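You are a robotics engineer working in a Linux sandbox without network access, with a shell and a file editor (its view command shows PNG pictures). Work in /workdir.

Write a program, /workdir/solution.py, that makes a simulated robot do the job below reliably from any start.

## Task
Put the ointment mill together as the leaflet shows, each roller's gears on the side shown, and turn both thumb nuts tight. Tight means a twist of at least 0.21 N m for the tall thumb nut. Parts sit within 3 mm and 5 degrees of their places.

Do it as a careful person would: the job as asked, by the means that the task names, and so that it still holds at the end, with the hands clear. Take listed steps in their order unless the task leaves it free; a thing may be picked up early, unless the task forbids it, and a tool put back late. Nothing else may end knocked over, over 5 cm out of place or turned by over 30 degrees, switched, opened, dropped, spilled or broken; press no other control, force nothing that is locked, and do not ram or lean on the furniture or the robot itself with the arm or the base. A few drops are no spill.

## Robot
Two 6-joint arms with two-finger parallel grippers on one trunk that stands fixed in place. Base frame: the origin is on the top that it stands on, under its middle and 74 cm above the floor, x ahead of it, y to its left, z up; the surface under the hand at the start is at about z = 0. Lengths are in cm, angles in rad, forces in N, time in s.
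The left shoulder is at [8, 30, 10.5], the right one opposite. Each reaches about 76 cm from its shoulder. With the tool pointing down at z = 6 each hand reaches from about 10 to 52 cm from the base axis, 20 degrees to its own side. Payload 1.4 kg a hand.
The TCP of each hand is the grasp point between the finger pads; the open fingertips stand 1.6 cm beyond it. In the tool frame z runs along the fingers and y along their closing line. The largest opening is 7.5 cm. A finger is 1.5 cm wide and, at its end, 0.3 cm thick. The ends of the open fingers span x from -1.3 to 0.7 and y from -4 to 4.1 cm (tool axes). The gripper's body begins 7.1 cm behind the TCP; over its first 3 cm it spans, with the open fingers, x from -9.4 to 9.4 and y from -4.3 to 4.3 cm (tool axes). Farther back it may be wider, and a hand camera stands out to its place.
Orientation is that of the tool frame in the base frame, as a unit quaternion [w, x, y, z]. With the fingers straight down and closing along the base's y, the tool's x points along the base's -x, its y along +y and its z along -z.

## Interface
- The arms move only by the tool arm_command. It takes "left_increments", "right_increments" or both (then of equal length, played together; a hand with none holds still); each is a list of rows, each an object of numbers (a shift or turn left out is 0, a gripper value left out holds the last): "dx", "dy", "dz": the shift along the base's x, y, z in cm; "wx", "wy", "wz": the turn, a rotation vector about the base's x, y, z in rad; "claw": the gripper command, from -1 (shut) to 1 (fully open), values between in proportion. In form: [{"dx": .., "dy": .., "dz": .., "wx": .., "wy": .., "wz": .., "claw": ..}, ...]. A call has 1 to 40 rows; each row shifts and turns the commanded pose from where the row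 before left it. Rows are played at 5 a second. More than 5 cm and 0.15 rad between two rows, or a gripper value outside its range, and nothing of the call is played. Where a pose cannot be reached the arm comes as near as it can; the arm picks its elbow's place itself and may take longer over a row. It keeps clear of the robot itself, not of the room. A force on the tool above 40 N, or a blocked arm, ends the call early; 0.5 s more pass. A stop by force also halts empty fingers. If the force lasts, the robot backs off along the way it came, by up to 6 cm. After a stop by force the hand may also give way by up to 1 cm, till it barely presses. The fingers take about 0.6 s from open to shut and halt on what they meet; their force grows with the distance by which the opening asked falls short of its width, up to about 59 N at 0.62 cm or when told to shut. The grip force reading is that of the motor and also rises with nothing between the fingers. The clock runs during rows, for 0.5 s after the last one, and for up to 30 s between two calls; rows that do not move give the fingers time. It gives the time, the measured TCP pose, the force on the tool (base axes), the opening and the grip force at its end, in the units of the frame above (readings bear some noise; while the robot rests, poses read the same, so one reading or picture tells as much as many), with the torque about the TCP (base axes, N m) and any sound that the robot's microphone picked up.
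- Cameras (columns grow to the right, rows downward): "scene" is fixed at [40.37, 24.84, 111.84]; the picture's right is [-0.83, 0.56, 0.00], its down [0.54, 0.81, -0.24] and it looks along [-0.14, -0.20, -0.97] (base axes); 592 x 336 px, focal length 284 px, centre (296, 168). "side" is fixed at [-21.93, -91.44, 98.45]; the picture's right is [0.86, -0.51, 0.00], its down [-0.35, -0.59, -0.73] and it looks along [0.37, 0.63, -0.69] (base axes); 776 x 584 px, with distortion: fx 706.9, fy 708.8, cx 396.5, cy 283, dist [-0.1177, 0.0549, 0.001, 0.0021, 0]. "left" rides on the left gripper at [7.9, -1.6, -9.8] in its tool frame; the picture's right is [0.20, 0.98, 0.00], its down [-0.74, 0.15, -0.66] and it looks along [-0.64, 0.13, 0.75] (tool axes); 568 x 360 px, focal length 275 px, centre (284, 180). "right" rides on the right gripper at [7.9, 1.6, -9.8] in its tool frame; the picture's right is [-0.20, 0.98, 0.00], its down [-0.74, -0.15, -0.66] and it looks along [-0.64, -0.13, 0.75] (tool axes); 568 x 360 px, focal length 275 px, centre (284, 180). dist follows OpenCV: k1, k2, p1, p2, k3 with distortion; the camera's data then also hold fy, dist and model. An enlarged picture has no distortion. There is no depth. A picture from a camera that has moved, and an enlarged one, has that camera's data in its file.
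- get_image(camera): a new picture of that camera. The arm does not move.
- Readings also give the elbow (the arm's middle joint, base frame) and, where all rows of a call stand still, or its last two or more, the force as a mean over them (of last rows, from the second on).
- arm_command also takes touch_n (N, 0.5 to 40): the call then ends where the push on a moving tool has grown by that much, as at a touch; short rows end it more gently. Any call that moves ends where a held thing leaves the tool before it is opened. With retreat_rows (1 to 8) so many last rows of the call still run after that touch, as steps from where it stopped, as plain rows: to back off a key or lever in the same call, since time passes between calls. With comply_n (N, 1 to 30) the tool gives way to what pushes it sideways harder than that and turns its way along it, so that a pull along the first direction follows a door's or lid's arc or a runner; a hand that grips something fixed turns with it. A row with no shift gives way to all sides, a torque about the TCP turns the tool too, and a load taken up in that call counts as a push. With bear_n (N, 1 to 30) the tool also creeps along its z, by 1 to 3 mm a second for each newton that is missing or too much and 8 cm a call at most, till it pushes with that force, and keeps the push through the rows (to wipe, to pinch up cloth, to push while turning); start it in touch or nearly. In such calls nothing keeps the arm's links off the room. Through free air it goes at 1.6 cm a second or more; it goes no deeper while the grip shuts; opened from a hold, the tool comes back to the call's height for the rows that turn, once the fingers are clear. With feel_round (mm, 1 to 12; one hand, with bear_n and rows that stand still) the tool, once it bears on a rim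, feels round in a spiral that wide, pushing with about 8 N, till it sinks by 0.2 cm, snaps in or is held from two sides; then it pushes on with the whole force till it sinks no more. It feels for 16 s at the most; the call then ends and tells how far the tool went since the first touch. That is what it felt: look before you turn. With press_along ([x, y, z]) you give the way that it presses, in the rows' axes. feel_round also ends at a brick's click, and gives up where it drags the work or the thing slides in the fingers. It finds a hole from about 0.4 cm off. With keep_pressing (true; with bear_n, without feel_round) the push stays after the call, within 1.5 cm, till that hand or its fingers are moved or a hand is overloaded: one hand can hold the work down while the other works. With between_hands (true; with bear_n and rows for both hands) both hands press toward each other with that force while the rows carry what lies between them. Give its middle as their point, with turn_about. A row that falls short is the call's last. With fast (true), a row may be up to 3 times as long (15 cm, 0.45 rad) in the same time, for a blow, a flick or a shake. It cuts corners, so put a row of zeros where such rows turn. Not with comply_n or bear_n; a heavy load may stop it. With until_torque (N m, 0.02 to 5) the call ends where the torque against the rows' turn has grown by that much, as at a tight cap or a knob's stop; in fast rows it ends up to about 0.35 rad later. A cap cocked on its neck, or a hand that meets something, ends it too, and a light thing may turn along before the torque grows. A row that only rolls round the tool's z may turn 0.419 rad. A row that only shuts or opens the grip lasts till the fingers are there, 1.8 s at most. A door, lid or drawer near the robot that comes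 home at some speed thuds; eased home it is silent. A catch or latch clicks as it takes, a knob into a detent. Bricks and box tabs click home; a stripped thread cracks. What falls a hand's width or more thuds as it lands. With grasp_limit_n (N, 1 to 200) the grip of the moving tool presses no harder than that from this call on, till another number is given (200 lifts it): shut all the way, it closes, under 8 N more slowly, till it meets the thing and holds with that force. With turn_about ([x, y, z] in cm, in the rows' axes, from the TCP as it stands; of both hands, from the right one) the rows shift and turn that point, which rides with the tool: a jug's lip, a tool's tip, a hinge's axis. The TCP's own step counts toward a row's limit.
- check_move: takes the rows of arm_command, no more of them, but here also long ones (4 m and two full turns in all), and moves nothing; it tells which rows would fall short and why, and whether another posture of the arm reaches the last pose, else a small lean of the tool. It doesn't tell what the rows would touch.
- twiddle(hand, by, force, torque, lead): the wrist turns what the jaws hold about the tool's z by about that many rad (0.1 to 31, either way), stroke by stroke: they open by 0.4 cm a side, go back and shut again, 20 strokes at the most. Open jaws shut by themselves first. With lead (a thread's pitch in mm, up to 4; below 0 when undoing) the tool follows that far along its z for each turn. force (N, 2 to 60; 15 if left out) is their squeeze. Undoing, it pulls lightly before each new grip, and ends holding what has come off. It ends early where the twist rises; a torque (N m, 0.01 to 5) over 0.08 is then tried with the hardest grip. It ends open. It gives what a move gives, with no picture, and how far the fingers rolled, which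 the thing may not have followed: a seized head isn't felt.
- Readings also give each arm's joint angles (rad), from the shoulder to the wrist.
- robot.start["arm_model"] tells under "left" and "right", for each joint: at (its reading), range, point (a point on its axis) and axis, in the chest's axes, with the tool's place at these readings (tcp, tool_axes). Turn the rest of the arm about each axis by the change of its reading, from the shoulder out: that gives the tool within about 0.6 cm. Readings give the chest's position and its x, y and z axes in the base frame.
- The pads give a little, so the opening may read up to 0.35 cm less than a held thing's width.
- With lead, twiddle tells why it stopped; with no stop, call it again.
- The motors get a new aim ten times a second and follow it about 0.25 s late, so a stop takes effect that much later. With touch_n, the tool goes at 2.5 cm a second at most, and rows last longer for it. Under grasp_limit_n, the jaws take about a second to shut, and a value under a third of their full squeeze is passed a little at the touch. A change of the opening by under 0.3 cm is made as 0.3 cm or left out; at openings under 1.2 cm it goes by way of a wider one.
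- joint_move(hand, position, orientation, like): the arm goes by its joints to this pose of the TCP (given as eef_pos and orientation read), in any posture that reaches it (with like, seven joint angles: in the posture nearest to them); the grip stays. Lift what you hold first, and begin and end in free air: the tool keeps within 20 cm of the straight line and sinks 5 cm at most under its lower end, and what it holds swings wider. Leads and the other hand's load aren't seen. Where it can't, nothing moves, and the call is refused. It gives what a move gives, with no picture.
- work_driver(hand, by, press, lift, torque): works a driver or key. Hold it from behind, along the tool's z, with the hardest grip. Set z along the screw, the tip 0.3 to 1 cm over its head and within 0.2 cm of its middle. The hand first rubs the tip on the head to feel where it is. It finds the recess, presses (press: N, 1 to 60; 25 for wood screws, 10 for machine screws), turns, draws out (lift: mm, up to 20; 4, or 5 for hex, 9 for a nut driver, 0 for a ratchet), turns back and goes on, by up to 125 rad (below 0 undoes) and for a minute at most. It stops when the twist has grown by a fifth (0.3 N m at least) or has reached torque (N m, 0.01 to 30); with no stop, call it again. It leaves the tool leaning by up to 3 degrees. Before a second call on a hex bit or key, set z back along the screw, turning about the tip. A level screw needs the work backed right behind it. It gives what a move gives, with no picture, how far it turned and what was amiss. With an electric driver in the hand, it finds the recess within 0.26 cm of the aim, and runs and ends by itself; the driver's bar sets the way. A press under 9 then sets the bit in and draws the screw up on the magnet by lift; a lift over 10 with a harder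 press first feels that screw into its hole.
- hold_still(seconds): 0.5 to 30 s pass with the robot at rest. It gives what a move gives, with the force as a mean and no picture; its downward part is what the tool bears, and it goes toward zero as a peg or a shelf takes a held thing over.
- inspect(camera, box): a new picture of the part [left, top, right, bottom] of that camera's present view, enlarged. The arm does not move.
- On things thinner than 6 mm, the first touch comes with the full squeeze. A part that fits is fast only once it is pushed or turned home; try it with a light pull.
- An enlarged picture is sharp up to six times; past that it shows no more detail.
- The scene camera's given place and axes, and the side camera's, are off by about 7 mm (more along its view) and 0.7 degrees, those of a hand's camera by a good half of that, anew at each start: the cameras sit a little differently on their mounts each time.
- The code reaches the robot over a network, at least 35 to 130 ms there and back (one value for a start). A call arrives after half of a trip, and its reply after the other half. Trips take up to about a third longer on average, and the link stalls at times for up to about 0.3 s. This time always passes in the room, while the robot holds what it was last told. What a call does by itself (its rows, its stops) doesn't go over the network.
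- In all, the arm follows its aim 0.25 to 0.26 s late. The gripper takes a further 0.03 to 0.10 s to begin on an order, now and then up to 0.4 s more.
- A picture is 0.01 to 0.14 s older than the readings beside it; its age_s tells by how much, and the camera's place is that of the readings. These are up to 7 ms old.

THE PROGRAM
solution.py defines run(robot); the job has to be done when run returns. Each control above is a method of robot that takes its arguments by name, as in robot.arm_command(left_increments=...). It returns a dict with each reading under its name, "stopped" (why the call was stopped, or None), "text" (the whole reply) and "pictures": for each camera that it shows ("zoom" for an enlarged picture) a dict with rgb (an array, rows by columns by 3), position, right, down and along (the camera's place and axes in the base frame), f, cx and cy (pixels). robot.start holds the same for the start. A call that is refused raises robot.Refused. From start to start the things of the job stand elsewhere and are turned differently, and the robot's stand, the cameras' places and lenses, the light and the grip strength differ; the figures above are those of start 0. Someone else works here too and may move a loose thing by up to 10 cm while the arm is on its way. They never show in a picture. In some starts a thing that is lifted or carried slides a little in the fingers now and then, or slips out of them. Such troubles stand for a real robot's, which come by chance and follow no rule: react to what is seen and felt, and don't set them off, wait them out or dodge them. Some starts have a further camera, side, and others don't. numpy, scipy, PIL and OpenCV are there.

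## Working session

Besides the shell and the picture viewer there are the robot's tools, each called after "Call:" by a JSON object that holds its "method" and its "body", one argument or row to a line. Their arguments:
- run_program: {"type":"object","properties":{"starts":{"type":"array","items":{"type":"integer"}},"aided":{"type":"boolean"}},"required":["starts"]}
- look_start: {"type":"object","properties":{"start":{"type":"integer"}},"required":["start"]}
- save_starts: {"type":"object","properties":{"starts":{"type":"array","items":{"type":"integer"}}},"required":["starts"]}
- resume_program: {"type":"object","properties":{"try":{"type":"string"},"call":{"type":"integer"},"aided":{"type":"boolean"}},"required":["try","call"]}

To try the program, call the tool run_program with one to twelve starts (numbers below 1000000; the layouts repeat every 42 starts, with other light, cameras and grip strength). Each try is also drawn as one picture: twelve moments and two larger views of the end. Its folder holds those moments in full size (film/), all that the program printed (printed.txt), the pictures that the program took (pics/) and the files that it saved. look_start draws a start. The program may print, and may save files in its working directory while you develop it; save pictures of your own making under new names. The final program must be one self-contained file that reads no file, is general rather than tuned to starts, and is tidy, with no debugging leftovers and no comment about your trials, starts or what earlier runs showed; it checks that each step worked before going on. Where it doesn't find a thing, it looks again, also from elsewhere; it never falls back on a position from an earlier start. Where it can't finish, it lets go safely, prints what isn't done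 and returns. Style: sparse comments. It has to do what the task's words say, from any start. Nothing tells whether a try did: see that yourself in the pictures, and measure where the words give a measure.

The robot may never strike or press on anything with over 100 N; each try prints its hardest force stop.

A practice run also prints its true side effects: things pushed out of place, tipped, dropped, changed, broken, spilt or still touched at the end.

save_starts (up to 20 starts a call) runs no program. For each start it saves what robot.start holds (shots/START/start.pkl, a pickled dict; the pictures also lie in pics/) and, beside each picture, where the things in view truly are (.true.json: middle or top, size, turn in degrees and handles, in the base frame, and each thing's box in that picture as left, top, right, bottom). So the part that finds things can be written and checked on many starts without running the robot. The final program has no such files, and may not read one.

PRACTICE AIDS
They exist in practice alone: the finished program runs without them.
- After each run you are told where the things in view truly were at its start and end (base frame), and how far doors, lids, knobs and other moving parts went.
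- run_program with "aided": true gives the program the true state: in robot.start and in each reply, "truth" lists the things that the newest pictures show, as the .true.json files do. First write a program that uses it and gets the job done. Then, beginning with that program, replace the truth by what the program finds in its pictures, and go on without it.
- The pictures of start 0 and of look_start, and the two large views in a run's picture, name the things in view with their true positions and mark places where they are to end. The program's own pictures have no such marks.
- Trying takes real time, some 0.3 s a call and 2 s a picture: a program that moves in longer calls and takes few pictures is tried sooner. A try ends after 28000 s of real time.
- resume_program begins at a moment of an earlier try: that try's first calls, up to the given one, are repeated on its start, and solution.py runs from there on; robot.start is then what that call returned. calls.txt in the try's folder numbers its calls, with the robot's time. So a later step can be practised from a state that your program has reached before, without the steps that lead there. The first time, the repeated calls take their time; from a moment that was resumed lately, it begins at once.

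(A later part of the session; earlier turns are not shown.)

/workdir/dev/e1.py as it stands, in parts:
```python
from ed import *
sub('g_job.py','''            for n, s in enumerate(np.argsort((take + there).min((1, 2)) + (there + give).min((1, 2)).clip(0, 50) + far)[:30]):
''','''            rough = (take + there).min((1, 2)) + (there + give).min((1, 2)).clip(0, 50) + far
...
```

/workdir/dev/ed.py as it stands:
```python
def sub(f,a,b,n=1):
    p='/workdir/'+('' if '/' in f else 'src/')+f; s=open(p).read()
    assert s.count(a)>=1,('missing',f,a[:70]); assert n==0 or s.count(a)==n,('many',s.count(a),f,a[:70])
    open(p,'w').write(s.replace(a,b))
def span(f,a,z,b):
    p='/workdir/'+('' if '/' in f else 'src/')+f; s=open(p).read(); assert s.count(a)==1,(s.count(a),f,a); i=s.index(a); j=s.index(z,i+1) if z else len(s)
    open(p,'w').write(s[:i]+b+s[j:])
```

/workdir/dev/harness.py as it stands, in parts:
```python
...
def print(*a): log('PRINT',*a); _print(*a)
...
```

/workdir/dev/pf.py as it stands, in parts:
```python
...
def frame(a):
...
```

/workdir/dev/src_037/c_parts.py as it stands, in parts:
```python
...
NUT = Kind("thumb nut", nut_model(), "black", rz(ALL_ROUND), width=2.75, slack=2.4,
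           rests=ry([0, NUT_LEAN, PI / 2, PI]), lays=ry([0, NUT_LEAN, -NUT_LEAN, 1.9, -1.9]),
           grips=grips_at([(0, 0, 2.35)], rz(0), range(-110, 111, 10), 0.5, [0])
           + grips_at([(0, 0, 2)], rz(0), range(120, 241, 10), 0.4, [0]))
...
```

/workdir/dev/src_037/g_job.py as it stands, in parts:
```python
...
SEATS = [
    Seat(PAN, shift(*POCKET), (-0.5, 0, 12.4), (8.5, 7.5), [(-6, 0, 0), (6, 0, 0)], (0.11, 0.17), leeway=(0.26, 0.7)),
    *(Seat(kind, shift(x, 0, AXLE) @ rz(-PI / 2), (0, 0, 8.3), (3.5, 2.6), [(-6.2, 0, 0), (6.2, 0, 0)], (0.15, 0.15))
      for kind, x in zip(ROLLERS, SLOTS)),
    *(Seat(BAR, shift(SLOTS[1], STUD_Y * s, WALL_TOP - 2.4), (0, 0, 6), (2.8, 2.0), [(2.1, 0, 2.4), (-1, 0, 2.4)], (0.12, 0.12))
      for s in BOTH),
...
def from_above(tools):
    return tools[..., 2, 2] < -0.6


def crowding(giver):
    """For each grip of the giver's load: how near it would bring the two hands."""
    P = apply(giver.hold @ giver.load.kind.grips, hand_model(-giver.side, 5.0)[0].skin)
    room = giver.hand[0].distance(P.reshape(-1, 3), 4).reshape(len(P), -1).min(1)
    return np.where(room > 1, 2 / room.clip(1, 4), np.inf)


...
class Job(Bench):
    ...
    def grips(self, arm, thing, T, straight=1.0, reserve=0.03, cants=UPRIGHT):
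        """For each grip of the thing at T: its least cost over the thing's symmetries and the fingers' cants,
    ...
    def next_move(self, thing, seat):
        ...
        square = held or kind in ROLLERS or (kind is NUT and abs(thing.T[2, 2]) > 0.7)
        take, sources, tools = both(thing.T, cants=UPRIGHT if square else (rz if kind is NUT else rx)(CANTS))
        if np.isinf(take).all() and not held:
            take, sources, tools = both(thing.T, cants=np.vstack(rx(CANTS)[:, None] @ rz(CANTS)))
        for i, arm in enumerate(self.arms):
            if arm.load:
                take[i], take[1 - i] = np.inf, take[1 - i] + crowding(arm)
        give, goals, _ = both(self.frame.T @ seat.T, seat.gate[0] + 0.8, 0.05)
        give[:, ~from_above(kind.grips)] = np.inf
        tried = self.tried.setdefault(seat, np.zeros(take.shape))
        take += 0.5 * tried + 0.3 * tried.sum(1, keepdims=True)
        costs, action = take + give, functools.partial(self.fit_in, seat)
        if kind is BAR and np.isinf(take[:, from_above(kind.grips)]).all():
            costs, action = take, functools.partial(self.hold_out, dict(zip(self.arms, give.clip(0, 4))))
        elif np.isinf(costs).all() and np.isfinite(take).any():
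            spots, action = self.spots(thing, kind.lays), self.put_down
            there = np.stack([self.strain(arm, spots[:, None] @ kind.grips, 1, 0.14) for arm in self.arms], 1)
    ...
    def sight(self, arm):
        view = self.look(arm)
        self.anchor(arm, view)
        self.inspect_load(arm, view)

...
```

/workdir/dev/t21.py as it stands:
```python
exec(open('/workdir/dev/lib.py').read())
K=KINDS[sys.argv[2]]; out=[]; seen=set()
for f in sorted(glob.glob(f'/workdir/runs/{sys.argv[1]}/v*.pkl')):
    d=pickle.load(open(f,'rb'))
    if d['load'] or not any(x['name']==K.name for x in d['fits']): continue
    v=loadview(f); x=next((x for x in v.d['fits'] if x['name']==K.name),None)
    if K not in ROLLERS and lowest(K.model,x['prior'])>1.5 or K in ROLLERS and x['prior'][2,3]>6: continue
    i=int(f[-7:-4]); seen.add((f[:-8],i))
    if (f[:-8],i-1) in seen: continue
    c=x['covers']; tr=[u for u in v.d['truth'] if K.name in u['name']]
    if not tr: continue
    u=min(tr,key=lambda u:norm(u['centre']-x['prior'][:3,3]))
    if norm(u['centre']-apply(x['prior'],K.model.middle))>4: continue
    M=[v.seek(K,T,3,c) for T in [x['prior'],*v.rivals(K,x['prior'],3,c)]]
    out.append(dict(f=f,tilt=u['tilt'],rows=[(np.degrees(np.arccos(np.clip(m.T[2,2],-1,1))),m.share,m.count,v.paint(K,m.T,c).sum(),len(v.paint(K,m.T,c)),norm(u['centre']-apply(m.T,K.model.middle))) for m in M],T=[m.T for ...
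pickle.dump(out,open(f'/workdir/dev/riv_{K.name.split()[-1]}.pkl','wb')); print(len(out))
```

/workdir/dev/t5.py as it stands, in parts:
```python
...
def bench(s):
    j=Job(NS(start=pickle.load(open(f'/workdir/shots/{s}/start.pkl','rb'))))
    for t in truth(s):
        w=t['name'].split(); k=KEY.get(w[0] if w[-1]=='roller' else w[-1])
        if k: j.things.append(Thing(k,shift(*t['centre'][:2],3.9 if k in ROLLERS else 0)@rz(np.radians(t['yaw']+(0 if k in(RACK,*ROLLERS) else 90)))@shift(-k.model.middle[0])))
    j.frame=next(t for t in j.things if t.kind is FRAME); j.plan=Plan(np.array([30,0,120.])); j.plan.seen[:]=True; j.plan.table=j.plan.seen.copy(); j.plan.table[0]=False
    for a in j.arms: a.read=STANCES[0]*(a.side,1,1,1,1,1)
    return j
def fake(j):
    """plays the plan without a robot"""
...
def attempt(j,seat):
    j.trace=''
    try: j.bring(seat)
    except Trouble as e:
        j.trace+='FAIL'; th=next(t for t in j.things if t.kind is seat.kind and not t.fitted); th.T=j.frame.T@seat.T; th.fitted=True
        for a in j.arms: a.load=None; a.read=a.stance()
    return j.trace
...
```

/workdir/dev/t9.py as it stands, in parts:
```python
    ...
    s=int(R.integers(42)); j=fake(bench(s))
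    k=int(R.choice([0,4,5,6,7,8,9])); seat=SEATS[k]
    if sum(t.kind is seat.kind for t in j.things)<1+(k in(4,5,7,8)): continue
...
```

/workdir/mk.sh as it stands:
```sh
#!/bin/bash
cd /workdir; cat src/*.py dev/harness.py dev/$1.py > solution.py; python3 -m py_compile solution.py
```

```bash
cd /workdir/dev && python - <<'E'
from ed import sub
sub('g_job.py','''def crowding(giver):''','''def fit_for_seating(kind):
    """The grips with which a part is put in: from above, and a nut's with its foot and the stud in the camera's sight."""
    return from_above(kind.grips) & ((kind.grips[:, 2, 0] < -0.1) | (kind is not NUT))


def crowding(giver):''')
sub('g_job.py','give[:, ~from_above(kind.grips)] = np.inf','give[:, ~fit_for_seating(kind)] = np.inf')
E
cat > t20.py <<'E'
# nuts only, all layouts
src=open('/workdir/dev/t5.py').read().split("if __name__")[0]; exec(src)
for s in map(int,sys.argv[1:]):
    j=fake(bench(s))
    for se in SEATS[:7]:
        th=next((t for t in j.things if t.kind is se.kind and not t.fitted),None)
        if th: th.T=j.frame.T@se.T; th.fitted=True
    n=sum(t.kind is NUT for t in j.things); t0=time.time()
    print(s,[attempt(j,se) for se in SEATS[7:7+n]],f'{time.time()-t0:.0f}s',end='; ',flush=True)
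E
head -c 600 lib.py; export OMP_NUM_THREADS=1; (python t20.py $(seq 0 20) > /tmp/o1 &  python t20.py $(seq 21 41) > /tmp/o2; wait); cat /tmp/o1 /tmp/o2
```

```text
import sys,time,glob,pickle; sys.path.insert(0,'/workdir/dev')
from ds import load,STARTS,mont
from lay import truth
for f in sorted(glob.glob('/workdir/src/*.py')): exec(compile(open(f).read(),f,'exec'))
np.set_printoptions(precision=2,suppress=True,linewidth=180)
def dots(view,model,T,covers=(),k=1,im=None,good=(0,255,0)):
    if im is None: im=((cv2.resize(view.rgb[...,::-1],None,fx=k,fy=k,interpolation=cv2.INTER_CUBIC)/255)**.6*255).astype(np.uint8)
    P,uv,n=view.edges(model,T,covers)
    o,w=view.steps(uv,n,3); ok=((abs(o)<1.2)&(w>.3)).any(1)
    for q,g in zip(uv,ok): cv2.circle(im,tup0 ['l20', 'l30'] 2s; 1 ['l20', 'r40'] 2s; 2 ['l20', 'l20'] 1s; 3 ['l20', 'l30'] 2s; 4 ['l20', 'l30'] 1s; 5 ['l20', 'l30'] 2s; 6 ['l20', 'r30'] 1s; 7 ['l20', 'l20'] 1s; 8 ['l30', 'l20'] 1s; 9 ['l20', 'l30'] 1s; 10 ['l20', 'l0l30'] 4s; 11 ['l40', 'r20'] 2s; 12 ['l20', 'l20'] 2s; 13 ['l20', 'l20'] 1s; 14 ['r50', 'l20'] 2s; 15 ['l30', 'l50'] 1s; 16 ['l20', 'l20'] 2s; 17 ['r20', 'r20'] 2s; 18 ['l20', 'l30'] 1s; 19 ['l20', 'l30'] 1s; 20 ['l30', 'l20'] 2s; 21 ['l20', 'l30'] 1s; 22 ['l20', 'l30'] 1s; 23 ['l20', 'l30'] 1s; 24 ['l10', 'l30'] 1s; 25 ['l20', 'l30'] 1s; 26 ['l30', 'r50'] 2s; 27 ['l10', 'l20'] 1s; 28 ['l20', 'l30'] 2s; 29 ['l30', 'l50'] 1s; 30 ['l20', 'l20'] 1s; 31 ['l20', 'l20'] 1s; 32 ['l20', 'l20'] 1s; 33 ['l40', 'l20'] 1s; 34 ['l20', 'l20'] 1s; 35 ['l20', 'l20'] 1s; 36 ['l20', 'l20'] 1s; 37 ['l20', 'l20'] 1s; 38 ['l20', 'l20'] 1s; 39 ['l20', 'l20'] 1s; 40 ['l30', 'l20'] 1s; 41 ['l20', 'l30'] 1s; 
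```

```bash
cd /workdir/dev && sed 's/R.choice(\[0,4,5,6,7,8,9\])/R.choice([7,8])/' t9.py > t21.py; export OMP_NUM_THREADS=1; (timeout 560 python t21.py 1 90 0 > /tmp/o1 &  timeout 560 python t21.py 2 90 0 > /tmp/o2; wait); cat /tmp/o1 /tmp/o2 | wc -l; cat /tmp/o1 /tmp/o2 | grep -E "^F|X|Y"; echo; cat /tmp/o1 /tmp/o2 | awk '{print $NF}' | sed 's/[0-9]*//g; s/[lr]/a/g; s,/,,g' | sort | uniq -c
```

```text
180
F 4 thumb nut [15. 33.] R10 yaw179 lying FAIL

      1 FAIL
    147 a
     22 a_a
      1 a_a_a
      9 aa
```

```bash
cd /workdir && ./mk.sh x2 && echo built && df -h /workdir | tail -1
```

```text
built
/dev/vda        252G   14G   68G  17% /
```

Call:
{"method": "run_program", "body": {
  "starts": [321,346,324,325,326,327,328,329,330,331,332,333],
  "aided": true
}}

```text
start 321: the program ran to its end; ended at 1724 s after 960 calls; force stops 0; side effects: none; picture: runs/038_start321/film.png
truly, at the start (base frame, cm): drip pan middle [23.8, -3.1, 0.9], turned -64.0 degrees; outlet chute middle [47.0, -2.8, 3.3], turned -90.0 degrees; feed hopper middle [31.9, -19.3, 1.9], turned -143.0 degrees; bearing bar middle [59.6, -12.0, 1.8], turned 90.0 degrees; bearing bar middle [33.4, -32.7, 1.8], turned 65.0 degrees; red geared roller middle [27.4, 39.7, 3.9], turned -14.0 degrees; yellow geared roller middle [28.3, 47.2, 3.9], turned -14.0 degrees; green geared roller middle [24.8, 32.6, 3.9], turned -14.0 degrees; tall thumb nut middle [42.7, 27.1, 1.5], turned 138.0 degrees; tall thumb nut middle [45.3, 41.8, 1.5], turned 58.0 degrees; ointment mill frame middle [30.4, 15.0, 7.2], turned -90.0 degrees; roller draining rack middle [27.1, 42.2, 2.3], turned -14.0 degrees; leaflet middle [64.2, 21.0, 13.3], turned -86.0 degrees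; batch label box middle [69.9, -43.0, 2.5], turned -102.0 degrees
truly, at the end (base frame, cm): drip pan middle [32.8, 15.0, 3.9], turned -90.0 degrees; outlet chute middle [23.5, 15.0, 6.3], turned -90.0 degrees; feed hopper middle [35.0, 15.0, 12.6], turned -89.0 degrees; bearing bar middle [32.9, 8.7, 10.9], turned -90.0 degrees; bearing bar middle [32.9, 21.3, 10.9], turned -90.0 degrees; red geared roller middle [37.0, 14.2, 8.5], turned -90.0 degrees; yellow geared roller middle [33.0, 15.1, 8.5], turned -90.0 degrees; green geared roller middle [28.7, 15.1, 8.5], turned -90.0 degrees; tall thumb nut middle [35.0, 21.3, 14.6], turned 11.0 degrees; tall thumb nut middle [35.0, 8.8, 14.6], turned -27.0 degrees; roller draining rack middle [27.1, 42.3, 2.3], turned -14.0 degrees

start 346: the program ran to its end; ended at 1520 s after 881 calls; force stops 0; side effects: none; picture: runs/038_start346/film.png
truly, at the start (base frame, cm): drip pan middle [38.1, -8.8, 0.9], turned -107.0 degrees; outlet chute middle [48.4, 9.7, 3.3], turned 63.0 degrees; feed hopper middle [14.1, -12.1, 1.9], turned -165.0 degrees; bearing bar middle [26.7, -31.7, 1.8], turned -141.0 degrees; bearing bar middle [51.8, -23.1, 1.8], turned 100.0 degrees; red geared roller middle [42.8, 41.1, 3.9], turned 16.0 degrees; yellow geared roller middle [39.8, 48.0, 3.9], turned 16.0 degrees; green geared roller middle [44.0, 33.6, 3.9], turned 16.0 degrees; tall thumb nut middle [20.6, 58.6, 1.5], turned 91.0 degrees; tall thumb nut middle [13.4, 40.2, 1.5], turned -60.0 degrees; roller draining rack middle [41.2, 43.2, 2.3], turned 16.0 degrees; ointment mill frame middle [30.4, 15.0, 7.2], turned -90.0 degrees; leaflet middle [65.7, 14.3, 13.3], turned -90.0 degrees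; batch label box middle [69.9, -43.0, 2.5], turned -102.0 degrees
truly, at the end (base frame, cm): drip pan middle [32.6, 14.8, 3.9], turned -90.0 degrees; outlet chute middle [23.5, 15.1, 6.3], turned -90.0 degrees; feed hopper middle [34.9, 15.0, 12.6], turned -90.0 degrees; bearing bar middle [32.8, 8.8, 10.9], turned -90.0 degrees; bearing bar middle [32.8, 21.2, 10.9], turned -90.0 degrees; red geared roller middle [37.1, 14.2, 8.5], turned -90.0 degrees; yellow geared roller middle [33.0, 14.9, 8.5], turned -90.0 degrees; green geared roller middle [28.6, 14.9, 8.5], turned -90.0 degrees; tall thumb nut middle [35.0, 8.7, 14.6], turned -33.0 degrees; tall thumb nut middle [35.0, 21.2, 14.6], turned -97.0 degrees

start 324: the program ran to its end; ended at 1682 s after 903 calls; force stops 0; side effects: none; picture: runs/038_start324/film.png
truly, at the start (base frame, cm): drip pan middle [16.2, -3.0, 0.9], turned -90.0 degrees; outlet chute middle [46.6, 7.6, 3.3], turned 81.0 degrees; feed hopper middle [17.8, -20.6, 1.9], turned -84.0 degrees; bearing bar middle [35.9, -24.9, 1.8], turned -5.0 degrees; bearing bar middle [55.9, -12.3, 1.8], turned -117.0 degrees; red geared roller middle [33.2, 39.2, 3.9], turned -10.0 degrees; yellow geared roller middle [33.7, 46.7, 3.9], turned -10.0 degrees; green geared roller middle [31.0, 32.0, 3.9], turned -10.0 degrees; tall thumb nut middle [49.5, 44.9, 1.5], turned 154.0 degrees; tall thumb nut middle [33.8, 59.5, 1.5], turned 129.0 degrees; roller draining rack middle [32.8, 41.8, 2.3], turned -10.0 degrees; ointment mill frame middle [30.4, 15.0, 7.2], turned -90.0 degrees; leaflet middle [63.6, 16.7, 13.3], turned -94.0 degrees; batch label box middle [69.9, -43.0, 2.5], turned -102.0 degrees
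truly, at the end (base frame, cm): drip pan middle [32.6, 15.2, 3.9], turned -91.0 degrees; outlet chute middle [23.6, 15.0, 6.3], turned -90.0 degrees; feed hopper middle [35.0, 14.9, 12.6], turned -90.0 degrees; bearing bar middle [33.0, 8.8, 10.9], turned -90.0 degrees; bearing bar middle [32.9, 21.2, 10.9], turned -90.0 degrees; red geared roller middle [37.2, 14.1, 8.5], turned -90.0 degrees; yellow geared roller middle [32.9, 15.0, 8.5], turned -90.0 degrees; green geared roller middle [28.6, 15.0, 8.5], turned -90.0 degrees; tall thumb nut middle [35.0, 21.3, 14.6], turned 97.0 degrees; tall thumb nut middle [35.0, 8.8, 14.6], turned 2.0 degrees

start 325: the program ran to its end; ended at 1839 s after 999 calls; force stops 0; side effects: none; picture: runs/038_start325/film.png
truly, at the start (base frame, cm): drip pan middle [16.8, -1.3, 0.9], turned 96.0 degrees; outlet chute middle [62.2, -11.1, 3.3], turned 26.0 degrees; feed hopper middle [35.6, -21.6, 1.9], turned 168.0 degrees; bearing bar middle [23.0, -12.3, 1.8], turned 64.0 degrees; bearing bar middle [34.2, -38.4, 1.8], turned 85.0 degrees; red geared roller middle [29.9, 43.3, 3.9], turned -8.0 degrees; yellow geared roller middle [30.0, 50.9, 3.9], turned -8.0 degrees; green geared roller middle [28.0, 36.0, 3.9], turned -8.0 degrees; tall thumb nut middle [42.6, 55.0, 1.5], turned -174.0 degrees; tall thumb nut middle [32.6, 65.6, 1.5], turned -103.0 degrees; roller draining rack middle [29.3, 45.8, 2.3], turned -8.0 degrees; batch label box middle [69.9, -43.0, 2.5], turned -102.0 degrees; ointment mill frame middle [30.4, 15.0, 7.2], turned -90.0 degrees; leaflet middle [56.9, 26.6, 13.3], turned -88.0 degrees
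truly, at the end (base frame, cm): drip pan middle [32.8, 14.9, 3.9], turned 90.0 degrees; outlet chute middle [23.6, 15.0, 6.3], turned -90.0 degrees; feed hopper middle [35.0, 15.0, 12.6], turned -90.0 degrees; bearing bar middle [32.9, 8.8, 10.9], turned -91.0 degrees; bearing bar middle [33.0, 21.3, 10.9], turned -90.0 degrees; red geared roller middle [37.1, 14.2, 8.5], turned -90.0 degrees; yellow geared roller middle [32.9, 14.9, 8.5], turned -90.0 degrees; green geared roller middle [28.7, 15.0, 8.5], turned -90.0 degrees; tall thumb nut middle [35.0, 21.2, 14.6], turned 115.0 degrees; tall thumb nut middle [35.0, 8.7, 14.6], turned 116.0 degrees; roller draining rack middle [29.3, 45.8, 2.3], turned -8.0 degrees

start 326: the program ran to its end; ended at 1687 s after 961 calls; force stops 0; side effects: none; picture: runs/038_start326/film.png
truly, at the start (base frame, cm): drip pan middle [24.8, -19.5, 0.9], turned -97.0 degrees; outlet chute middle [48.4, -1.4, 3.3], turned 72.0 degrees; feed hopper middle [19.6, -35.9, 1.9], turned 73.0 degrees; bearing bar middle [39.3, -21.2, 1.8], turned -33.0 degrees; bearing bar middle [44.3, -43.8, 1.8], turned -73.0 degrees; red geared roller middle [43.4, 27.7, 3.9], turned 5.0 degrees; yellow geared roller middle [41.8, 35.1, 3.9], turned 5.0 degrees; green geared roller middle [43.2, 20.2, 3.9], turned 5.0 degrees; tall thumb nut middle [20.7, 40.2, 1.5], turned 79.0 degrees; tall thumb nut middle [27.8, 21.7, 1.5], turned 0.0 degrees; roller draining rack middle [42.3, 30.1, 2.3], turned 5.0 degrees; ointment mill frame middle [30.4, 5.0, 7.2], turned -90.0 degrees; leaflet middle [65.2, 5.3, 13.3], turned -89.0 degrees; batch label box middle [69.9, -53.0, 2.5], turned -102.0 degrees
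truly, at the end (base frame, cm): drip pan middle [32.7, 5.0, 3.9], turned -89.0 degrees; outlet chute middle [23.6, 5.0, 6.3], turned -90.0 degrees; feed hopper middle [35.0, 5.1, 12.6], turned -90.0 degrees; bearing bar middle [32.9, 11.3, 10.9], turned -90.0 degrees; bearing bar middle [32.9, -1.2, 10.9], turned -90.0 degrees; red geared roller middle [37.1, 4.2, 8.5], turned -90.0 degrees; yellow geared roller middle [32.9, 5.0, 8.5], turned -90.0 degrees; green geared roller middle [28.7, 5.0, 8.5], turned -90.0 degrees; tall thumb nut middle [35.0, -1.2, 14.6], turned -105.0 degrees; tall thumb nut middle [35.0, 11.3, 14.6], turned -110.0 degrees

start 327: the program ran to its end; ended at 1975 s after 1026 calls; force stops 0; side effects: none; picture: runs/038_start327/film.png
truly, at the start (base frame, cm): drip pan middle [26.2, -6.4, 0.9], turned -91.0 degrees; outlet chute middle [41.9, -13.4, 3.3], turned -145.0 degrees; feed hopper middle [29.1, -26.5, 1.9], turned -95.0 degrees; bearing bar middle [11.4, -11.4, 1.8], turned -65.0 degrees; bearing bar middle [59.6, -17.7, 1.8], turned 110.0 degrees; red geared roller middle [30.6, 38.8, 3.9], turned 2.0 degrees; yellow geared roller middle [29.4, 46.2, 3.9], turned 2.0 degrees; green geared roller middle [30.0, 31.2, 3.9], turned 2.0 degrees; tall thumb nut middle [56.7, 59.4, 1.5], turned 47.0 degrees; tall thumb nut middle [38.9, 58.5, 1.5], turned -154.0 degrees; roller draining rack middle [29.6, 41.2, 2.3], turned 2.0 degrees; batch label box middle [64.9, -43.0, 2.5], turned -102.0 degrees; ointment mill frame middle [25.4, 15.0, 7.2], turned -90.0 degrees
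truly, at the end (base frame, cm): drip pan middle [27.8, 14.8, 3.9], turned -90.0 degrees; outlet chute middle [18.6, 14.9, 6.3], turned -90.0 degrees; feed hopper middle [30.0, 15.0, 12.6], turned -90.0 degrees; bearing bar middle [27.9, 8.7, 10.9], turned -90.0 degrees; bearing bar middle [27.9, 21.3, 10.9], turned -90.0 degrees; red geared roller middle [32.1, 14.0, 8.5], turned -90.0 degrees; yellow geared roller middle [28.0, 14.9, 8.5], turned -90.0 degrees; green geared roller middle [23.8, 15.0, 8.5], turned -90.0 degrees; tall thumb nut middle [30.0, 21.2, 14.6], turned -26.0 degrees; tall thumb nut middle [30.0, 8.7, 14.6], turned 101.0 degrees; roller draining rack middle [29.6, 41.2, 2.3], turned 2.0 degrees

start 328: the program ran to its end; ended at 1588 s after 848 calls; force stops 0; side effects: none; picture: runs/038_start328/film.png
truly, at the start (base frame, cm): drip pan middle [14.7, -2.5, 0.9], turned 170.0 degrees; outlet chute middle [40.4, -8.0, 3.3], turned 4.0 degrees; feed hopper middle [27.6, -24.3, 1.9], turned 126.0 degrees; bearing bar middle [37.3, -21.2, 1.8], turned 175.0 degrees; bearing bar middle [47.9, -25.7, 1.8], turned -91.0 degrees; red geared roller middle [37.0, 37.4, 3.9], turned 17.0 degrees; yellow geared roller middle [33.9, 44.3, 3.9], turned 17.0 degrees; green geared roller middle [38.4, 29.9, 3.9], turned 17.0 degrees; tall thumb nut middle [13.8, 52.9, 1.5], turned 108.0 degrees; tall thumb nut middle [22.7, 57.3, 1.5], turned -32.0 degrees; roller draining rack middle [35.4, 39.4, 2.3], turned 17.0 degrees; ointment mill frame middle [30.4, 15.0, 7.2], turned -90.0 degrees; leaflet middle [64.0, 14.3, 13.3], turned -92.0 degrees; batch label box middle [69.9, -43.0, 2.5], turned -102.0 degrees
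truly, at the end (base frame, cm): drip pan middle [32.7, 15.0, 3.9], turned 90.0 degrees; outlet chute middle [23.6, 15.0, 6.3], turned -90.0 degrees; feed hopper middle [35.0, 14.9, 12.6], turned -90.0 degrees; bearing bar middle [32.9, 8.6, 10.9], turned -88.0 degrees; bearing bar middle [32.9, 21.2, 10.9], turned -90.0 degrees; red geared roller middle [37.1, 14.0, 8.5], turned -90.0 degrees; yellow geared roller middle [32.9, 15.0, 8.5], turned -90.0 degrees; green geared roller middle [28.7, 14.9, 8.5], turned -90.0 degrees; tall thumb nut middle [35.0, 21.2, 14.6], turned 50.0 degrees; tall thumb nut middle [35.0, 8.7, 14.6], turned -153.0 degrees

start 329: the program ran to its end; ended at 1731 s after 926 calls; force stops 1, the hardest at 46 N; side effects: none; picture: runs/038_start329/film.png
truly, at the start (base frame, cm): drip pan middle [28.8, -3.5, 0.9], turned 151.0 degrees; outlet chute middle [44.6, -13.0, 3.3], turned 110.0 degrees; feed hopper middle [24.7, -23.0, 1.9], turned -173.0 degrees; bearing bar middle [42.4, -34.2, 1.8], turned 154.0 degrees; bearing bar middle [27.4, -33.4, 1.8], turned -39.0 degrees; red geared roller middle [42.8, 43.7, 3.9], turned 16.0 degrees; yellow geared roller middle [39.9, 50.7, 3.9], turned 16.0 degrees; green geared roller middle [43.9, 36.2, 3.9], turned 16.0 degrees; tall thumb nut middle [45.9, 17.6, 1.5], turned -121.0 degrees; tall thumb nut middle [23.8, 42.6, 1.5], turned 69.0 degrees; roller draining rack middle [41.3, 45.8, 2.3], turned 16.0 degrees; batch label box middle [69.9, -43.0, 2.5], turned -102.0 degrees; ointment mill frame middle [30.4, 15.0, 7.2], turned -90.0 degrees
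truly, at the end (base frame, cm): drip pan middle [32.6, 15.1, 3.9], turned 90.0 degrees; outlet chute middle [23.5, 14.9, 6.3], turned -90.0 degrees; feed hopper middle [34.9, 15.1, 12.6], turned 90.0 degrees; bearing bar middle [32.8, 8.7, 10.9], turned -90.0 degrees; bearing bar middle [32.9, 21.2, 10.9], turned -90.0 degrees; red geared roller middle [37.1, 14.0, 8.5], turned -90.0 degrees; yellow geared roller middle [32.9, 15.0, 8.5], turned -90.0 degrees; green geared roller middle [28.8, 15.0, 8.5], turned -90.0 degrees; tall thumb nut middle [35.0, 21.3, 14.6], turned -65.0 degrees; tall thumb nut middle [35.0, 8.8, 14.6], turned -77.0 degrees

start 330: the program ran to its end; ended at 1721 s after 947 calls; force stops 0; side effects: none; picture: runs/038_start330/film.png
truly, at the start (base frame, cm): drip pan middle [55.9, -18.8, 0.9], turned 169.0 degrees; outlet chute middle [41.3, -5.4, 3.3], turned -100.0 degrees; feed hopper middle [36.7, -39.4, 1.9], turned 110.0 degrees; bearing bar middle [26.1, -17.1, 1.8], turned -120.0 degrees; bearing bar middle [50.5, -36.9, 1.8], turned -39.0 degrees; red geared roller middle [26.4, 35.4, 3.9], turned 29.0 degrees; yellow geared roller middle [21.9, 41.5, 3.9], turned 29.0 degrees; green geared roller middle [29.2, 28.4, 3.9], turned 29.0 degrees; tall thumb nut middle [42.8, 23.5, 1.5], turned 1.0 degrees; tall thumb nut middle [33.5, 62.9, 1.5], turned -157.0 degrees; roller draining rack middle [24.4, 37.1, 2.3], turned 29.0 degrees; ointment mill frame middle [25.4, 10.0, 7.2], turned -90.0 degrees; leaflet middle [60.4, 11.2, 13.3], turned -88.0 degrees; batch label box middle [64.9, -48.0, 2.5], turned -102.0 degrees
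truly, at the end (base frame, cm): drip pan middle [27.7, 10.0, 3.9], turned 90.0 degrees; outlet chute middle [18.5, 10.0, 6.3], turned -90.0 degrees; feed hopper middle [30.1, 10.1, 12.6], turned -90.0 degrees; bearing bar middle [27.9, 3.7, 10.9], turned -90.0 degrees; bearing bar middle [27.9, 16.3, 10.9], turned -90.0 degrees; red geared roller middle [32.0, 9.1, 8.5], turned -90.0 degrees; yellow geared roller middle [27.9, 10.1, 8.5], turned -90.0 degrees; green geared roller middle [23.7, 9.9, 8.5], turned -90.0 degrees; tall thumb nut middle [30.0, 16.3, 14.6], turned -46.0 degrees; tall thumb nut middle [30.0, 3.8, 14.6], turned 75.0 degrees; roller draining rack middle [24.4, 37.1, 2.3], turned 29.0 degrees

start 331: the program ran to its end; ended at 1824 s after 1018 calls; force stops 0; side effects: none; picture: runs/038_start331/film.png
truly, at the start (base frame, cm): drip pan middle [22.3, -8.8, 0.9], turned 97.0 degrees; outlet chute middle [42.7, -11.5, 3.3], turned -94.0 degrees; feed hopper middle [24.6, -23.5, 1.9], turned 48.0 degrees; bearing bar middle [27.6, 0.1, 1.8], turned 83.0 degrees; bearing bar middle [61.3, -24.3, 1.8], turned -155.0 degrees; red geared roller middle [38.9, 45.1, 3.9], turned -24.0 degrees; yellow geared roller middle [41.0, 52.4, 3.9], turned -24.0 degrees; green geared roller middle [35.0, 38.6, 3.9], turned -24.0 degrees; tall thumb nut middle [22.9, 41.0, 1.5], turned 147.0 degrees; tall thumb nut middle [43.1, 28.9, 1.5], turned -145.0 degrees; roller draining rack middle [39.0, 47.7, 2.3], turned -24.0 degrees; batch label box middle [69.9, -43.0, 2.5], turned -102.0 degrees; ointment mill frame middle [30.4, 15.0, 7.2], turned -90.0 degrees; leaflet middle [61.6, 5.7, 13.3], turned -93.0 degrees
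truly, at the end (base frame, cm): drip pan middle [32.7, 15.1, 3.9], turned 90.0 degrees; outlet chute middle [23.6, 14.9, 6.3], turned -90.0 degrees; feed hopper middle [35.0, 14.9, 12.6], turned 89.0 degrees; bearing bar middle [32.9, 8.7, 10.9], turned -90.0 degrees; bearing bar middle [33.0, 21.3, 10.9], turned -90.0 degrees; red geared roller middle [37.2, 14.2, 8.5], turned -90.0 degrees; yellow geared roller middle [32.9, 15.0, 8.5], turned -90.0 degrees; green geared roller middle [28.8, 14.9, 8.5], turned -90.0 degrees; tall thumb nut middle [35.0, 8.7, 14.6], turned 124.0 degrees; tall thumb nut middle [35.0, 21.2, 14.6], turned -159.0 degrees

start 332: the program ran to its end; ended at 1818 s after 994 calls; force stops 0; side effects: none; picture: runs/038_start332/film.png
truly, at the start (base frame, cm): drip pan middle [25.7, -6.0, 0.9], turned -43.0 degrees; outlet chute middle [48.7, 19.8, 3.3], turned 86.0 degrees; feed hopper middle [46.0, -24.9, 1.9], turned 143.0 degrees; bearing bar middle [20.4, -22.1, 1.8], turned -1.0 degrees; bearing bar middle [58.4, -20.9, 1.8], turned -153.0 degrees; red geared roller middle [37.8, 41.6, 3.9], turned 1.0 degrees; yellow geared roller middle [36.8, 49.1, 3.9], turned 1.0 degrees; green geared roller middle [37.0, 34.1, 3.9], turned 1.0 degrees; tall thumb nut middle [51.5, 31.4, 1.5], turned 77.0 degrees; tall thumb nut middle [10.1, 48.6, 1.5], turned -143.0 degrees; roller draining rack middle [36.9, 44.0, 2.3], turned 1.0 degrees; batch label box middle [69.9, -43.0, 2.5], turned -102.0 degrees; ointment mill frame middle [30.4, 15.0, 7.2], turned -90.0 degrees
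truly, at the end (base frame, cm): drip pan middle [32.7, 15.0, 3.9], turned -91.0 degrees; outlet chute middle [23.5, 15.0, 6.3], turned -90.0 degrees; feed hopper middle [35.0, 15.0, 12.6], turned -90.0 degrees; bearing bar middle [32.9, 8.7, 10.9], turned -90.0 degrees; bearing bar middle [32.9, 21.2, 10.9], turned -90.0 degrees; red geared roller middle [37.1, 14.1, 8.5], turned -90.0 degrees; yellow geared roller middle [32.9, 15.1, 8.5], turned -90.0 degrees; green geared roller middle [28.8, 14.9, 8.5], turned -90.0 degrees; tall thumb nut middle [35.0, 21.3, 14.6], turned 32.0 degrees; tall thumb nut middle [35.0, 8.8, 14.6], turned -9.0 degrees

start 333: the program ran to its end; ended at 1602 s after 865 calls; force stops 0; side effects: none; picture: runs/038_start333/film.png
truly, at the start (base frame, cm): drip pan middle [23.7, -10.9, 0.9], turned -47.0 degrees; outlet chute middle [59.0, -15.2, 3.3], turned 142.0 degrees; feed hopper middle [24.1, -34.0, 1.9], turned 79.0 degrees; bearing bar middle [39.9, -13.3, 1.8], turned -163.0 degrees; bearing bar middle [46.6, -33.5, 1.8], turned -46.0 degrees; red geared roller middle [34.0, 36.5, 3.9], turned 0.0 degrees; yellow geared roller middle [33.1, 44.0, 3.9], turned 0.0 degrees; green geared roller middle [33.1, 29.0, 3.9], turned 0.0 degrees; tall thumb nut middle [46.4, 30.3, 1.5], turned -106.0 degrees; tall thumb nut middle [20.8, 53.2, 1.5], turned 41.0 degrees; roller draining rack middle [33.1, 38.9, 2.3], turned 0.0 degrees; ointment mill frame middle [30.4, 15.0, 7.2], turned -90.0 degrees; leaflet middle [64.9, 15.5, 13.3], turned -92.0 degrees; batch label box middle [69.9, -43.0, 2.5], turned -102.0 degrees
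truly, at the end (base frame, cm): drip pan middle [32.7, 14.9, 3.9], turned -90.0 degrees; outlet chute middle [23.5, 15.0, 6.3], turned -90.0 degrees; feed hopper middle [35.1, 14.9, 12.6], turned 90.0 degrees; bearing bar middle [32.9, 8.7, 10.9], turned -90.0 degrees; bearing bar middle [32.9, 21.3, 10.9], turned -90.0 degrees; red geared roller middle [37.0, 14.0, 8.5], turned -90.0 degrees; yellow geared roller middle [33.0, 14.9, 8.5], turned -90.0 degrees; green geared roller middle [28.8, 15.1, 8.5], turned -90.0 degrees; tall thumb nut middle [35.0, 21.2, 14.6], turned -145.0 degrees; tall thumb nut middle [35.0, 8.7, 14.6], turned -85.0 degrees
```

```bash
cd /workdir && cat src/*.py > solution.py; ./tr 38; grep -c DONE runs/038_*/log.txt | tr '\n' ' '; echo; grep -h "CHECK drip" runs/038_*/log.txt | cut -c1-130
```

```text
321: 690 STOPPED stopped in row 6 (right hand): the held thing left the tool; th;691 the right arm stopped: stopped in row 6 (right hand): the held thing le;
324: 755 CHECK hopper False;1522 STOPPED stopped in row 20 (left hand): the held thing left the tool; t;1523 the left arm stopped: stopped in row 20 (left hand): the held thing le;
325: 1235 KEY heard thud;1244 the fingers missed the thumb nut;
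326: 752 CHECK hopper False;
327: 260 STOPPED stopped in row 9 (left hand): the held thing left the tool; the;261 the left arm stopped: stopped in row 9 (left hand): the held thing left;
328: 1122 STOPPED stopped in row 19 (left hand): the held thing left the tool; t;1122 the left arm stopped: stopped in row 19 (left hand): the held thing le;
329: 1101 the thumb nut is not where it was seen;1192 STOPPED stopped in row 8 (left hand): the force on the tool passed its;1193 the left arm stopped: stopped in row 8 (left hand): the force on the t;1195 KEY left hand out of reach, approached as far as the arm can row 2 (ro;1196 the left arm stopped: it may not go there;
330: 324 CHECK drip pan False;
331: 888 CHECK hopper False;
332: 
333: 
346: 1386 STOPPED stopped in row 9 (left hand): the held thing left the tool; th;1387 the left arm stopped: stopped in row 9 (left hand): the held thing lef;
runs/038_start321/log.txt:1 runs/038_start324/log.txt:1 runs/038_start325/log.txt:1 runs/038_start326/log.txt:1 runs/038_start327/log.txt:1 runs/038_start328/log.txt:1 runs/038_start329/log.txt:1 runs/038_start330/log.txt:1 runs/038_start331/log.txt:1 runs/038_start332/log.txt:1 runs/038_start333/log.txt:1 runs/038_start346/log.txt:1 
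298#131 CHECK drip pan True looks 2 TRUE [2.4 0. 3.9] yaw -90 tilt 0 mine-true [-0.2 0.1 0. ] myaw 2 frame [30.4, 15.0] -90
289#122 CHECK drip pan True looks 2 TRUE [2.2 0.2 3.9] yaw -91 tilt 0 mine-true [0. -0.2 0. ] myaw -1 frame [30.4, 15.0] -90
295#130 CHECK drip pan True looks 1 TRUE [2.4 -0.1 3.9] yaw 90 tilt 0 mine-true [-0.2 0.1 0. ] myaw -0 frame [30.4, 15.0] -90
275#128 CHECK drip pan True looks 1 TRUE [2.3 0. 3.9] yaw -89 tilt 0 mine-true [-0.1 0. 0. ] myaw 1 frame [30.4, 5.0] -90
425#177 CHECK drip pan True looks 2 TRUE [2.4 -0.2 3.9] yaw -90 tilt 0 mine-true [-0.2 0.3 0. ] myaw 1 frame [25.4, 15.0] -90
289#127 CHECK drip pan True looks 2 TRUE [2.3 0. 3.9] yaw 90 tilt 0 mine-true [-0.1 -0. 0. ] myaw -1 frame [30.4, 15.0] -90
236#111 CHECK drip pan True looks 3 TRUE [2.2 0.1 3.9] yaw 90 tilt 0 mine-true [0. -0.1 0. ] myaw 0 frame [30.4, 15.0] -90
324#153 CHECK drip pan False looks 3 TRUE [2.2 -0.2 3.9] yaw 90 tilt 0 mine-true [-0.3 -0. 0.2] myaw 1 frame [25.4, 10.0] -90
423#206 CHECK drip pan True looks 3 TRUE [2.3 0. 3.9] yaw 90 tilt 0 mine-true [-0.1 0. 0. ] myaw 0 frame [25.4, 10.0] -90
268#125 CHECK drip pan True looks 2 TRUE [2.3 0.1 3.9] yaw 90 tilt 0 mine-true [-0.1 -0.1 0. ] myaw 1 frame [30.4, 15.0] -90
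297#122 CHECK drip pan True looks 2 TRUE [2.3 0. 3.9] yaw -91 tilt 0 mine-true [-0.1 -0. 0. ] myaw -0 frame [30.4, 15.0] -90
288#117 CHECK drip pan True looks 1 TRUE [2.3 -0.1 3.9] yaw -90 tilt 0 mine-true [-0.1 0.1 0. ] myaw 0 frame [30.4, 15.0] -90
212#108 CHECK drip pan True looks 3 TRUE [2.2 -0.2 3.9] yaw -90 tilt 0 mine-true [0. 0.2 0. ] myaw 1 frame [30.4, 15.0] -90
```

```bash
cd /workdir && W=170 ./lg 38 325 "CHECKPOINT 8" | ./fl | sed -n 1,62p | cut -c1-150
```

```text
1138 CHECKPOINT 8 cpu 110
1138 grips left [6 7 8 9 10 11 12 13 14 15]
1138 grips right []
1138 grips left [2 3 4 5 6 7 8 9 13 14 15 16]
1138 grips right [1 2 3 4 5 6 7 8 15 16 17 18]
1138 MOVE thumb nut left grip [-0.3 0. 3.3] [0.34 0. -0.94] from [34.3 65.9 -0. ] tilt 0 to [36.3 8.9 13.7] 1.0 fit_in
1144 follow l 22 [33.4 64.9 8.7] w 5.17
1145 claw (np.float64(6.35),) 6.38 [0.02 -0.02 -0. ]
1146 fit v133 thumb nut q85 n70 p87 [-0.69 0.15 0.01] [3 1 1]
1151 follow l 4 [33.1 65.4 6.8] w 6.38
1152 fit v134 thumb nut q84 n70 p88 [-0.06 0.01 0.03] [4 3 3]
1154 follow l 5 [33.2 65.8 4.1] w 6.38
1156 fit v135 thumb nut q86 n72 p87 [0.06 -0.02 0.03] [2 6 12]
1161 trim {} [-0.19 0.04 0.76] -> [-0.02 0.02 -0.04] 4
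1162 claw (0,) 2.67 [-0.01 -0.04 -0. ]
1165 follow l 6 [33.3 65.7 8.2] w 2.67
1166 fit v136 thumb nut q82 n49 p90 [0. 0.02 0.02] [-3 8 0]
1166 load [1.76 50.85 4.98] TRUE [2.3 50.5 6.4] yaw -102 tilt 0 
1172 follow l 25 [35.7 9. 20.4] w 2.67
1173 fit v137 ? q84 n236 [0.04 -0.11 -0.1 ] [-6 -2 -1]
1173 fit v137 thumb nut q85 n49 p94 [0. 0. 0.] [2 -2 0]
1173 load [4.26 -6.39 17.21] TRUE [4.2 -6.4 18.7] yaw 167 tilt 1 
1176 follow l 3 [35.8 9.1 18.8] w 2.67
1177 fit v138 ? q79 n248 [-0.03 -0.07 0.04] [-1 -3 -5]
1177 fit v138 thumb nut q86 n51 p95 [-0. 0. 0.] [1 -2 0]
1177 load [4.52 -6.24 15.53] TRUE [4.4 -6.2 17. ] yaw 167 tilt 2 
1181 trim {} [0. -0.05 0.62] -> [-0.22 0.11 -0.21] 3
1188 trim {'coast': True} [-0.3 0.16 0.41] -> [-0.23 0.15 1.65] 6
1189 fit v139 ? q81 n262 [-0. 0.01 -0.02] [-2 3 0]
1189 fit v139 thumb nut q88 n51 p96 [-0. -0. -0.] [1 0 0]
1189 load [4.36 -6.12 15.96] TRUE [4.2 -6.1 17.5] yaw 168 tilt 1 
1191 follow l 2 [36. 9.1 18.9] w 2.65
1192 fit v140 ? q81 n238 [0.01 -0.01 -0.03] [0 -1 1]
1192 fit v140 thumb nut q87 n51 p94 [-0. 0. -0.] [1 0 0]
1192 load [4.66 -6.33 15.76] TRUE [4.5 -6.3 17.3] yaw 167 tilt 3 
1195 trim {} [0.14 -0.13 0.85] -> [-0.08 0.06 0.18] 2
1195 trim {'coast': True} [-0.16 0.11 0.79] -> [-0.16 0.11 0.79] 0
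1196 fit v141 ? q80 n241 [0.01 0.05 0.01] [-1 -2 1]
1196 fit v141 thumb nut q88 n51 p96 [-0. 0. 0.] [3 2 0]
1196 load [4.43 -6.21 15.07] TRUE [4.3 -6.2 16.6] yaw 167 tilt 1 
1199 dip 1.47 [0.26 -0.2 -1.03]
1200 fit v142 ? q82 n230 [-0.05 -0.01 -0. ] [0 0 -2]
1200 fit v142 thumb nut q87 n51 p97 [-0. -0.01 -0. ] [-2 1 0]
1200 load [4.65 -6.31 14.03] TRUE [4.6 -6.3 15.6] yaw 167 tilt 1 
1202 dip 0.53 [0.03 0.01 -0.29]
1204 fit v143 ? q82 n239 [-0.01 -0.07 0.02] [-2 1 -2]
1204 fit v143 thumb nut q81 n51 p99 [0. -0. -0.02] [-15 -16 0]
1204 load [4.68 -6.22 13.7 ] TRUE [4.6 -6.3 15.2] yaw 167 tilt 0 
1206 follow l 2 [36.2 9.1 17. ] w 2.65
1207 fit v144 ? q83 n232 [0. 0.02 0.01] [1 2 0]
1207 fit v144 thumb nut q83 n51 p98 [-0. 0. -0.] [3 8 0]
1207 load [4.69 -6.24 13.72] TRUE [4.6 -6.2 15.2] yaw 168 tilt 0 
1209 claw (np.float64(5.15),) 5.15 [0. 0. 0.]
1211 follow l 7 [35.5 9.6 22.5] w 5.15
1212 fit v145 ? q83 n182 [0. -0.02 -0.05] [-1 0 0]
1212 fit v145 thumb nut q81 n69 p93 [0.09 -0.01 -0.01] [3 5 0]
1212 CHECK thumb nut True looks 1 TRUE [4.6 -6.2 15.2] yaw 168 tilt 0 
1216 follow l 10 [35. 9.9 22.1] w 5.15
1217 claw (5.15,) 5.15 [0. 0. 0.]
1218 fit v146 ? q84 n141 [0.02 0.05 0.09] [0 2 4]
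1221 follow l 6 [35.9 9.2 18.4] w 5.15
1224 follow l 11 [35.9 8.5 17.9] w 5.15
```

```bash
cd /workdir && W=190 ./lg 38 329 "not where it was" "grips|fit v" | sed -n 1,42p | cut -c1-190; grep -h "force on the tool" runs/038_start329/log.txt | head -1
```

```text
1101#587 TROUBLE the thumb nut is not where it was seen
1106#588 claw (7.88,) 7.48 [-0.02 0.02 0. ]
1108#589 follow l 4 [24.2 41.2 11. ] err [-0.13 -0.01 -0.13] [2 -7 11 -6 0 -2] w 7.48
1115#590 follow l 25 [-5.3 52.7 24.9] err [-0.25 -0.04 -0.19] [4 -4 12 -11 8 -5] w 7.48
1115#599 FRAMEFIT [-0.15 0.08 -0. 0. -0. -0.01] 0.6058436525599299
1115#599 FRAMEFIT [-0.02 0.05 -0. 0. -0. 0. ] 0.7374875499282412
1115#599 identify v133 2s missing [] frame[0.4 0.2]0 leaflet@[66.7 14.9]-1 rack[0.6 0.2]-1 drip pan[4.2 18.8]29 red g[-5.3 -29.3]-16 yellow[-6.6 -35.4]-16 green[-14.8 -21. ]-16 bearing bar[5
1115#599 MOVE thumb nut left grip [1. -0. 2.5] [-0.98 -0. -0.17] from [31. 49. 1.4] tilt 90 to [17.6 35.4 0.7] 0.35 put_down
1128#600 follow l 25 [30.9 45.3 7.1] err [0.12 -0.08 -0.01] [-5 2 -1 0 1 7] w 7.48
1129#601 claw (np.float64(5.15),) 5.19 [-0. 0.01 0.01]
1135#604 follow l 3 [30.5 46.4 5.1] err [-0.04 -0.08 0.05] [-2 -5 2 2 2 0] w 5.19
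1139#607 follow l 4 [30.9 47.1 2.4] err [-0.1 -0.09 0.12] [0 -4 -3 11 0 -6] w 5.19
1145#613 trim {} [-0.14 -0.06 0.2 ] -> [-0.12 -0.05 0.16] 4
1147#614 claw (0,) 2.86 [0.06 0.04 0.04]
1149#615 follow l 6 [31.1 47.1 7.1] err [0.11 0.03 0.17] [0 -1 -5 2 -3 -1] w 2.86
1150#617 load [-0.49 34.01 4.69] TRUE [0.4 32.5 6. ] yaw 24 tilt 90 mine-true [-0.4 0.5 -0.5] y158 F 0
1157#618 follow l 19 [18.3 32.6 7.2] err [-0.12 -0.11 0.1 ] [-2 -5 -1 7 -4 -5] w 2.86
1158#620 load [-13.17 20.13 5.31] TRUE [-12.2 18.2 6.2] yaw 142 tilt 95 mine-true [-0.7 0.6 -0.4] y86 F 0
1162#621 follow l 9 [18.4 32.7 2.5] err [-0.03 -0.06 0.25] [2 -1 -10 14 -5 -4] w 2.86
1163#622 claw (np.float64(5.15),) 5.17 [-0.01 0. 0.01]
1166#623 follow l 7 [19.3 32. 7.5] err [0.07 -0.02 0.06] [2 0 -3 1 -3 2] w 5.17
1167#625 MOVE thumb nut left grip [-0.8 0. 3. ] [0.77 0. -0.64] from [17.9 36.1 0.3] tilt 69 to [35.4 9. 13.7] 1.0 fit_in
1178#627 follow l 25 [18.4 32.6 7.1] err [0.09 -0.06 0.06] [0 2 -5 1 -1 0] w 5.17
1179#628 claw (np.float64(5.15),) 5.17 [-0. 0.02 0.01]
1188#631 follow l 12 [18.2 31.2 5.5] err [0.3 0.15 0.68] [-3 -13 -8 22 32 24] w 5.17
1192#634 STOPPED stopped in row 8 (left hand): the force on the tool passed its limit at 46 N (the readings are from after the stop); the commanded pose is now the measured one
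1193#635 TROUBLE the left arm stopped: stopped in row 8 (left hand): the force on the tool passed its limit at 46 N (the readings are from after the stop); the commanded pose is now the meas
1194#636 claw (6.63,) 6.62 [-0.03 0. 0.02]
1195#637 KEY left hand out of reach, approached as far as the arm can row 2 (row 2: the arm would meet the robot's body; short by 0.4 cm and 0.0 rad)
1196#638 TROUBLE the left arm stopped: it may not go there
1198#639 claw (8.120000000000001,) 7.48 [0.01 -0.02 -0. ]
1200#640 follow l 4 [18. 29.9 8.9] err [0.03 -0.2 0.05] [-6 -7 -5 0 -3 6] w 7.5
1211#642 follow l 45 [-5.2 52.9 25.3] err [-0.13 0.13 0.15] [3 -1 -3 -7 0 -1] w 7.5
1211#651 FRAMEFIT [-0.12 0.05 -0. 0. -0. -0.01] 0.5837164115451463
1211#651 FRAMEFIT [-0.02 0.05 -0. 0. -0. 0. ] 0.7344845146068931
1211#651 identify v142 2s missing [] frame[0.4 0.2]0 leaflet@[66.7 14.9]-1 rack[0.6 0.2]-1 drip pan[4.2 18.8]29 red g[-5.3 -29.3]-16 yellow[-6.6 -35.4]-16 green[-14.8 -21. ]-16 bearing bar[5
1224#653 follow l 38 [20.7 32. 12.5] err [-0.06 -0.16 -0.04] [-3 -3 -1 0 -9 1] w 7.5
1232#656 follow l 27 [20.4 36. 10.9] err [-0.11 -0.16 -0.06] [-3 -5 7 -1 4 5] w 7.5
1237#659 follow l 10 [19.3 33.1 11.8] err [-0.01 0. 0.02] [0 -7 2 -2 1 2] w 7.5
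1238#661 HUNT 142 thumb nut True 11s tilt 90 TRUE [-12. 18.2 1.3] yaw 172 tilt 90 mine-true [-0.3 0.1 -0.1] y-4
1238#661 MOVE thumb nut left grip [-1. -0. 2.5] [0.98 -0. -0.17] from [18.7 35. 1.2] tilt 90 to [29.5 31.6 0.7] 0.35 put_down
1238#661 route time 1.4
1192#634 STOPPED stopped in row 8 (left hand): the force on the tool passed its limit at 46 N (the readings are from after the stop); the commanded pose is now the measured one
```

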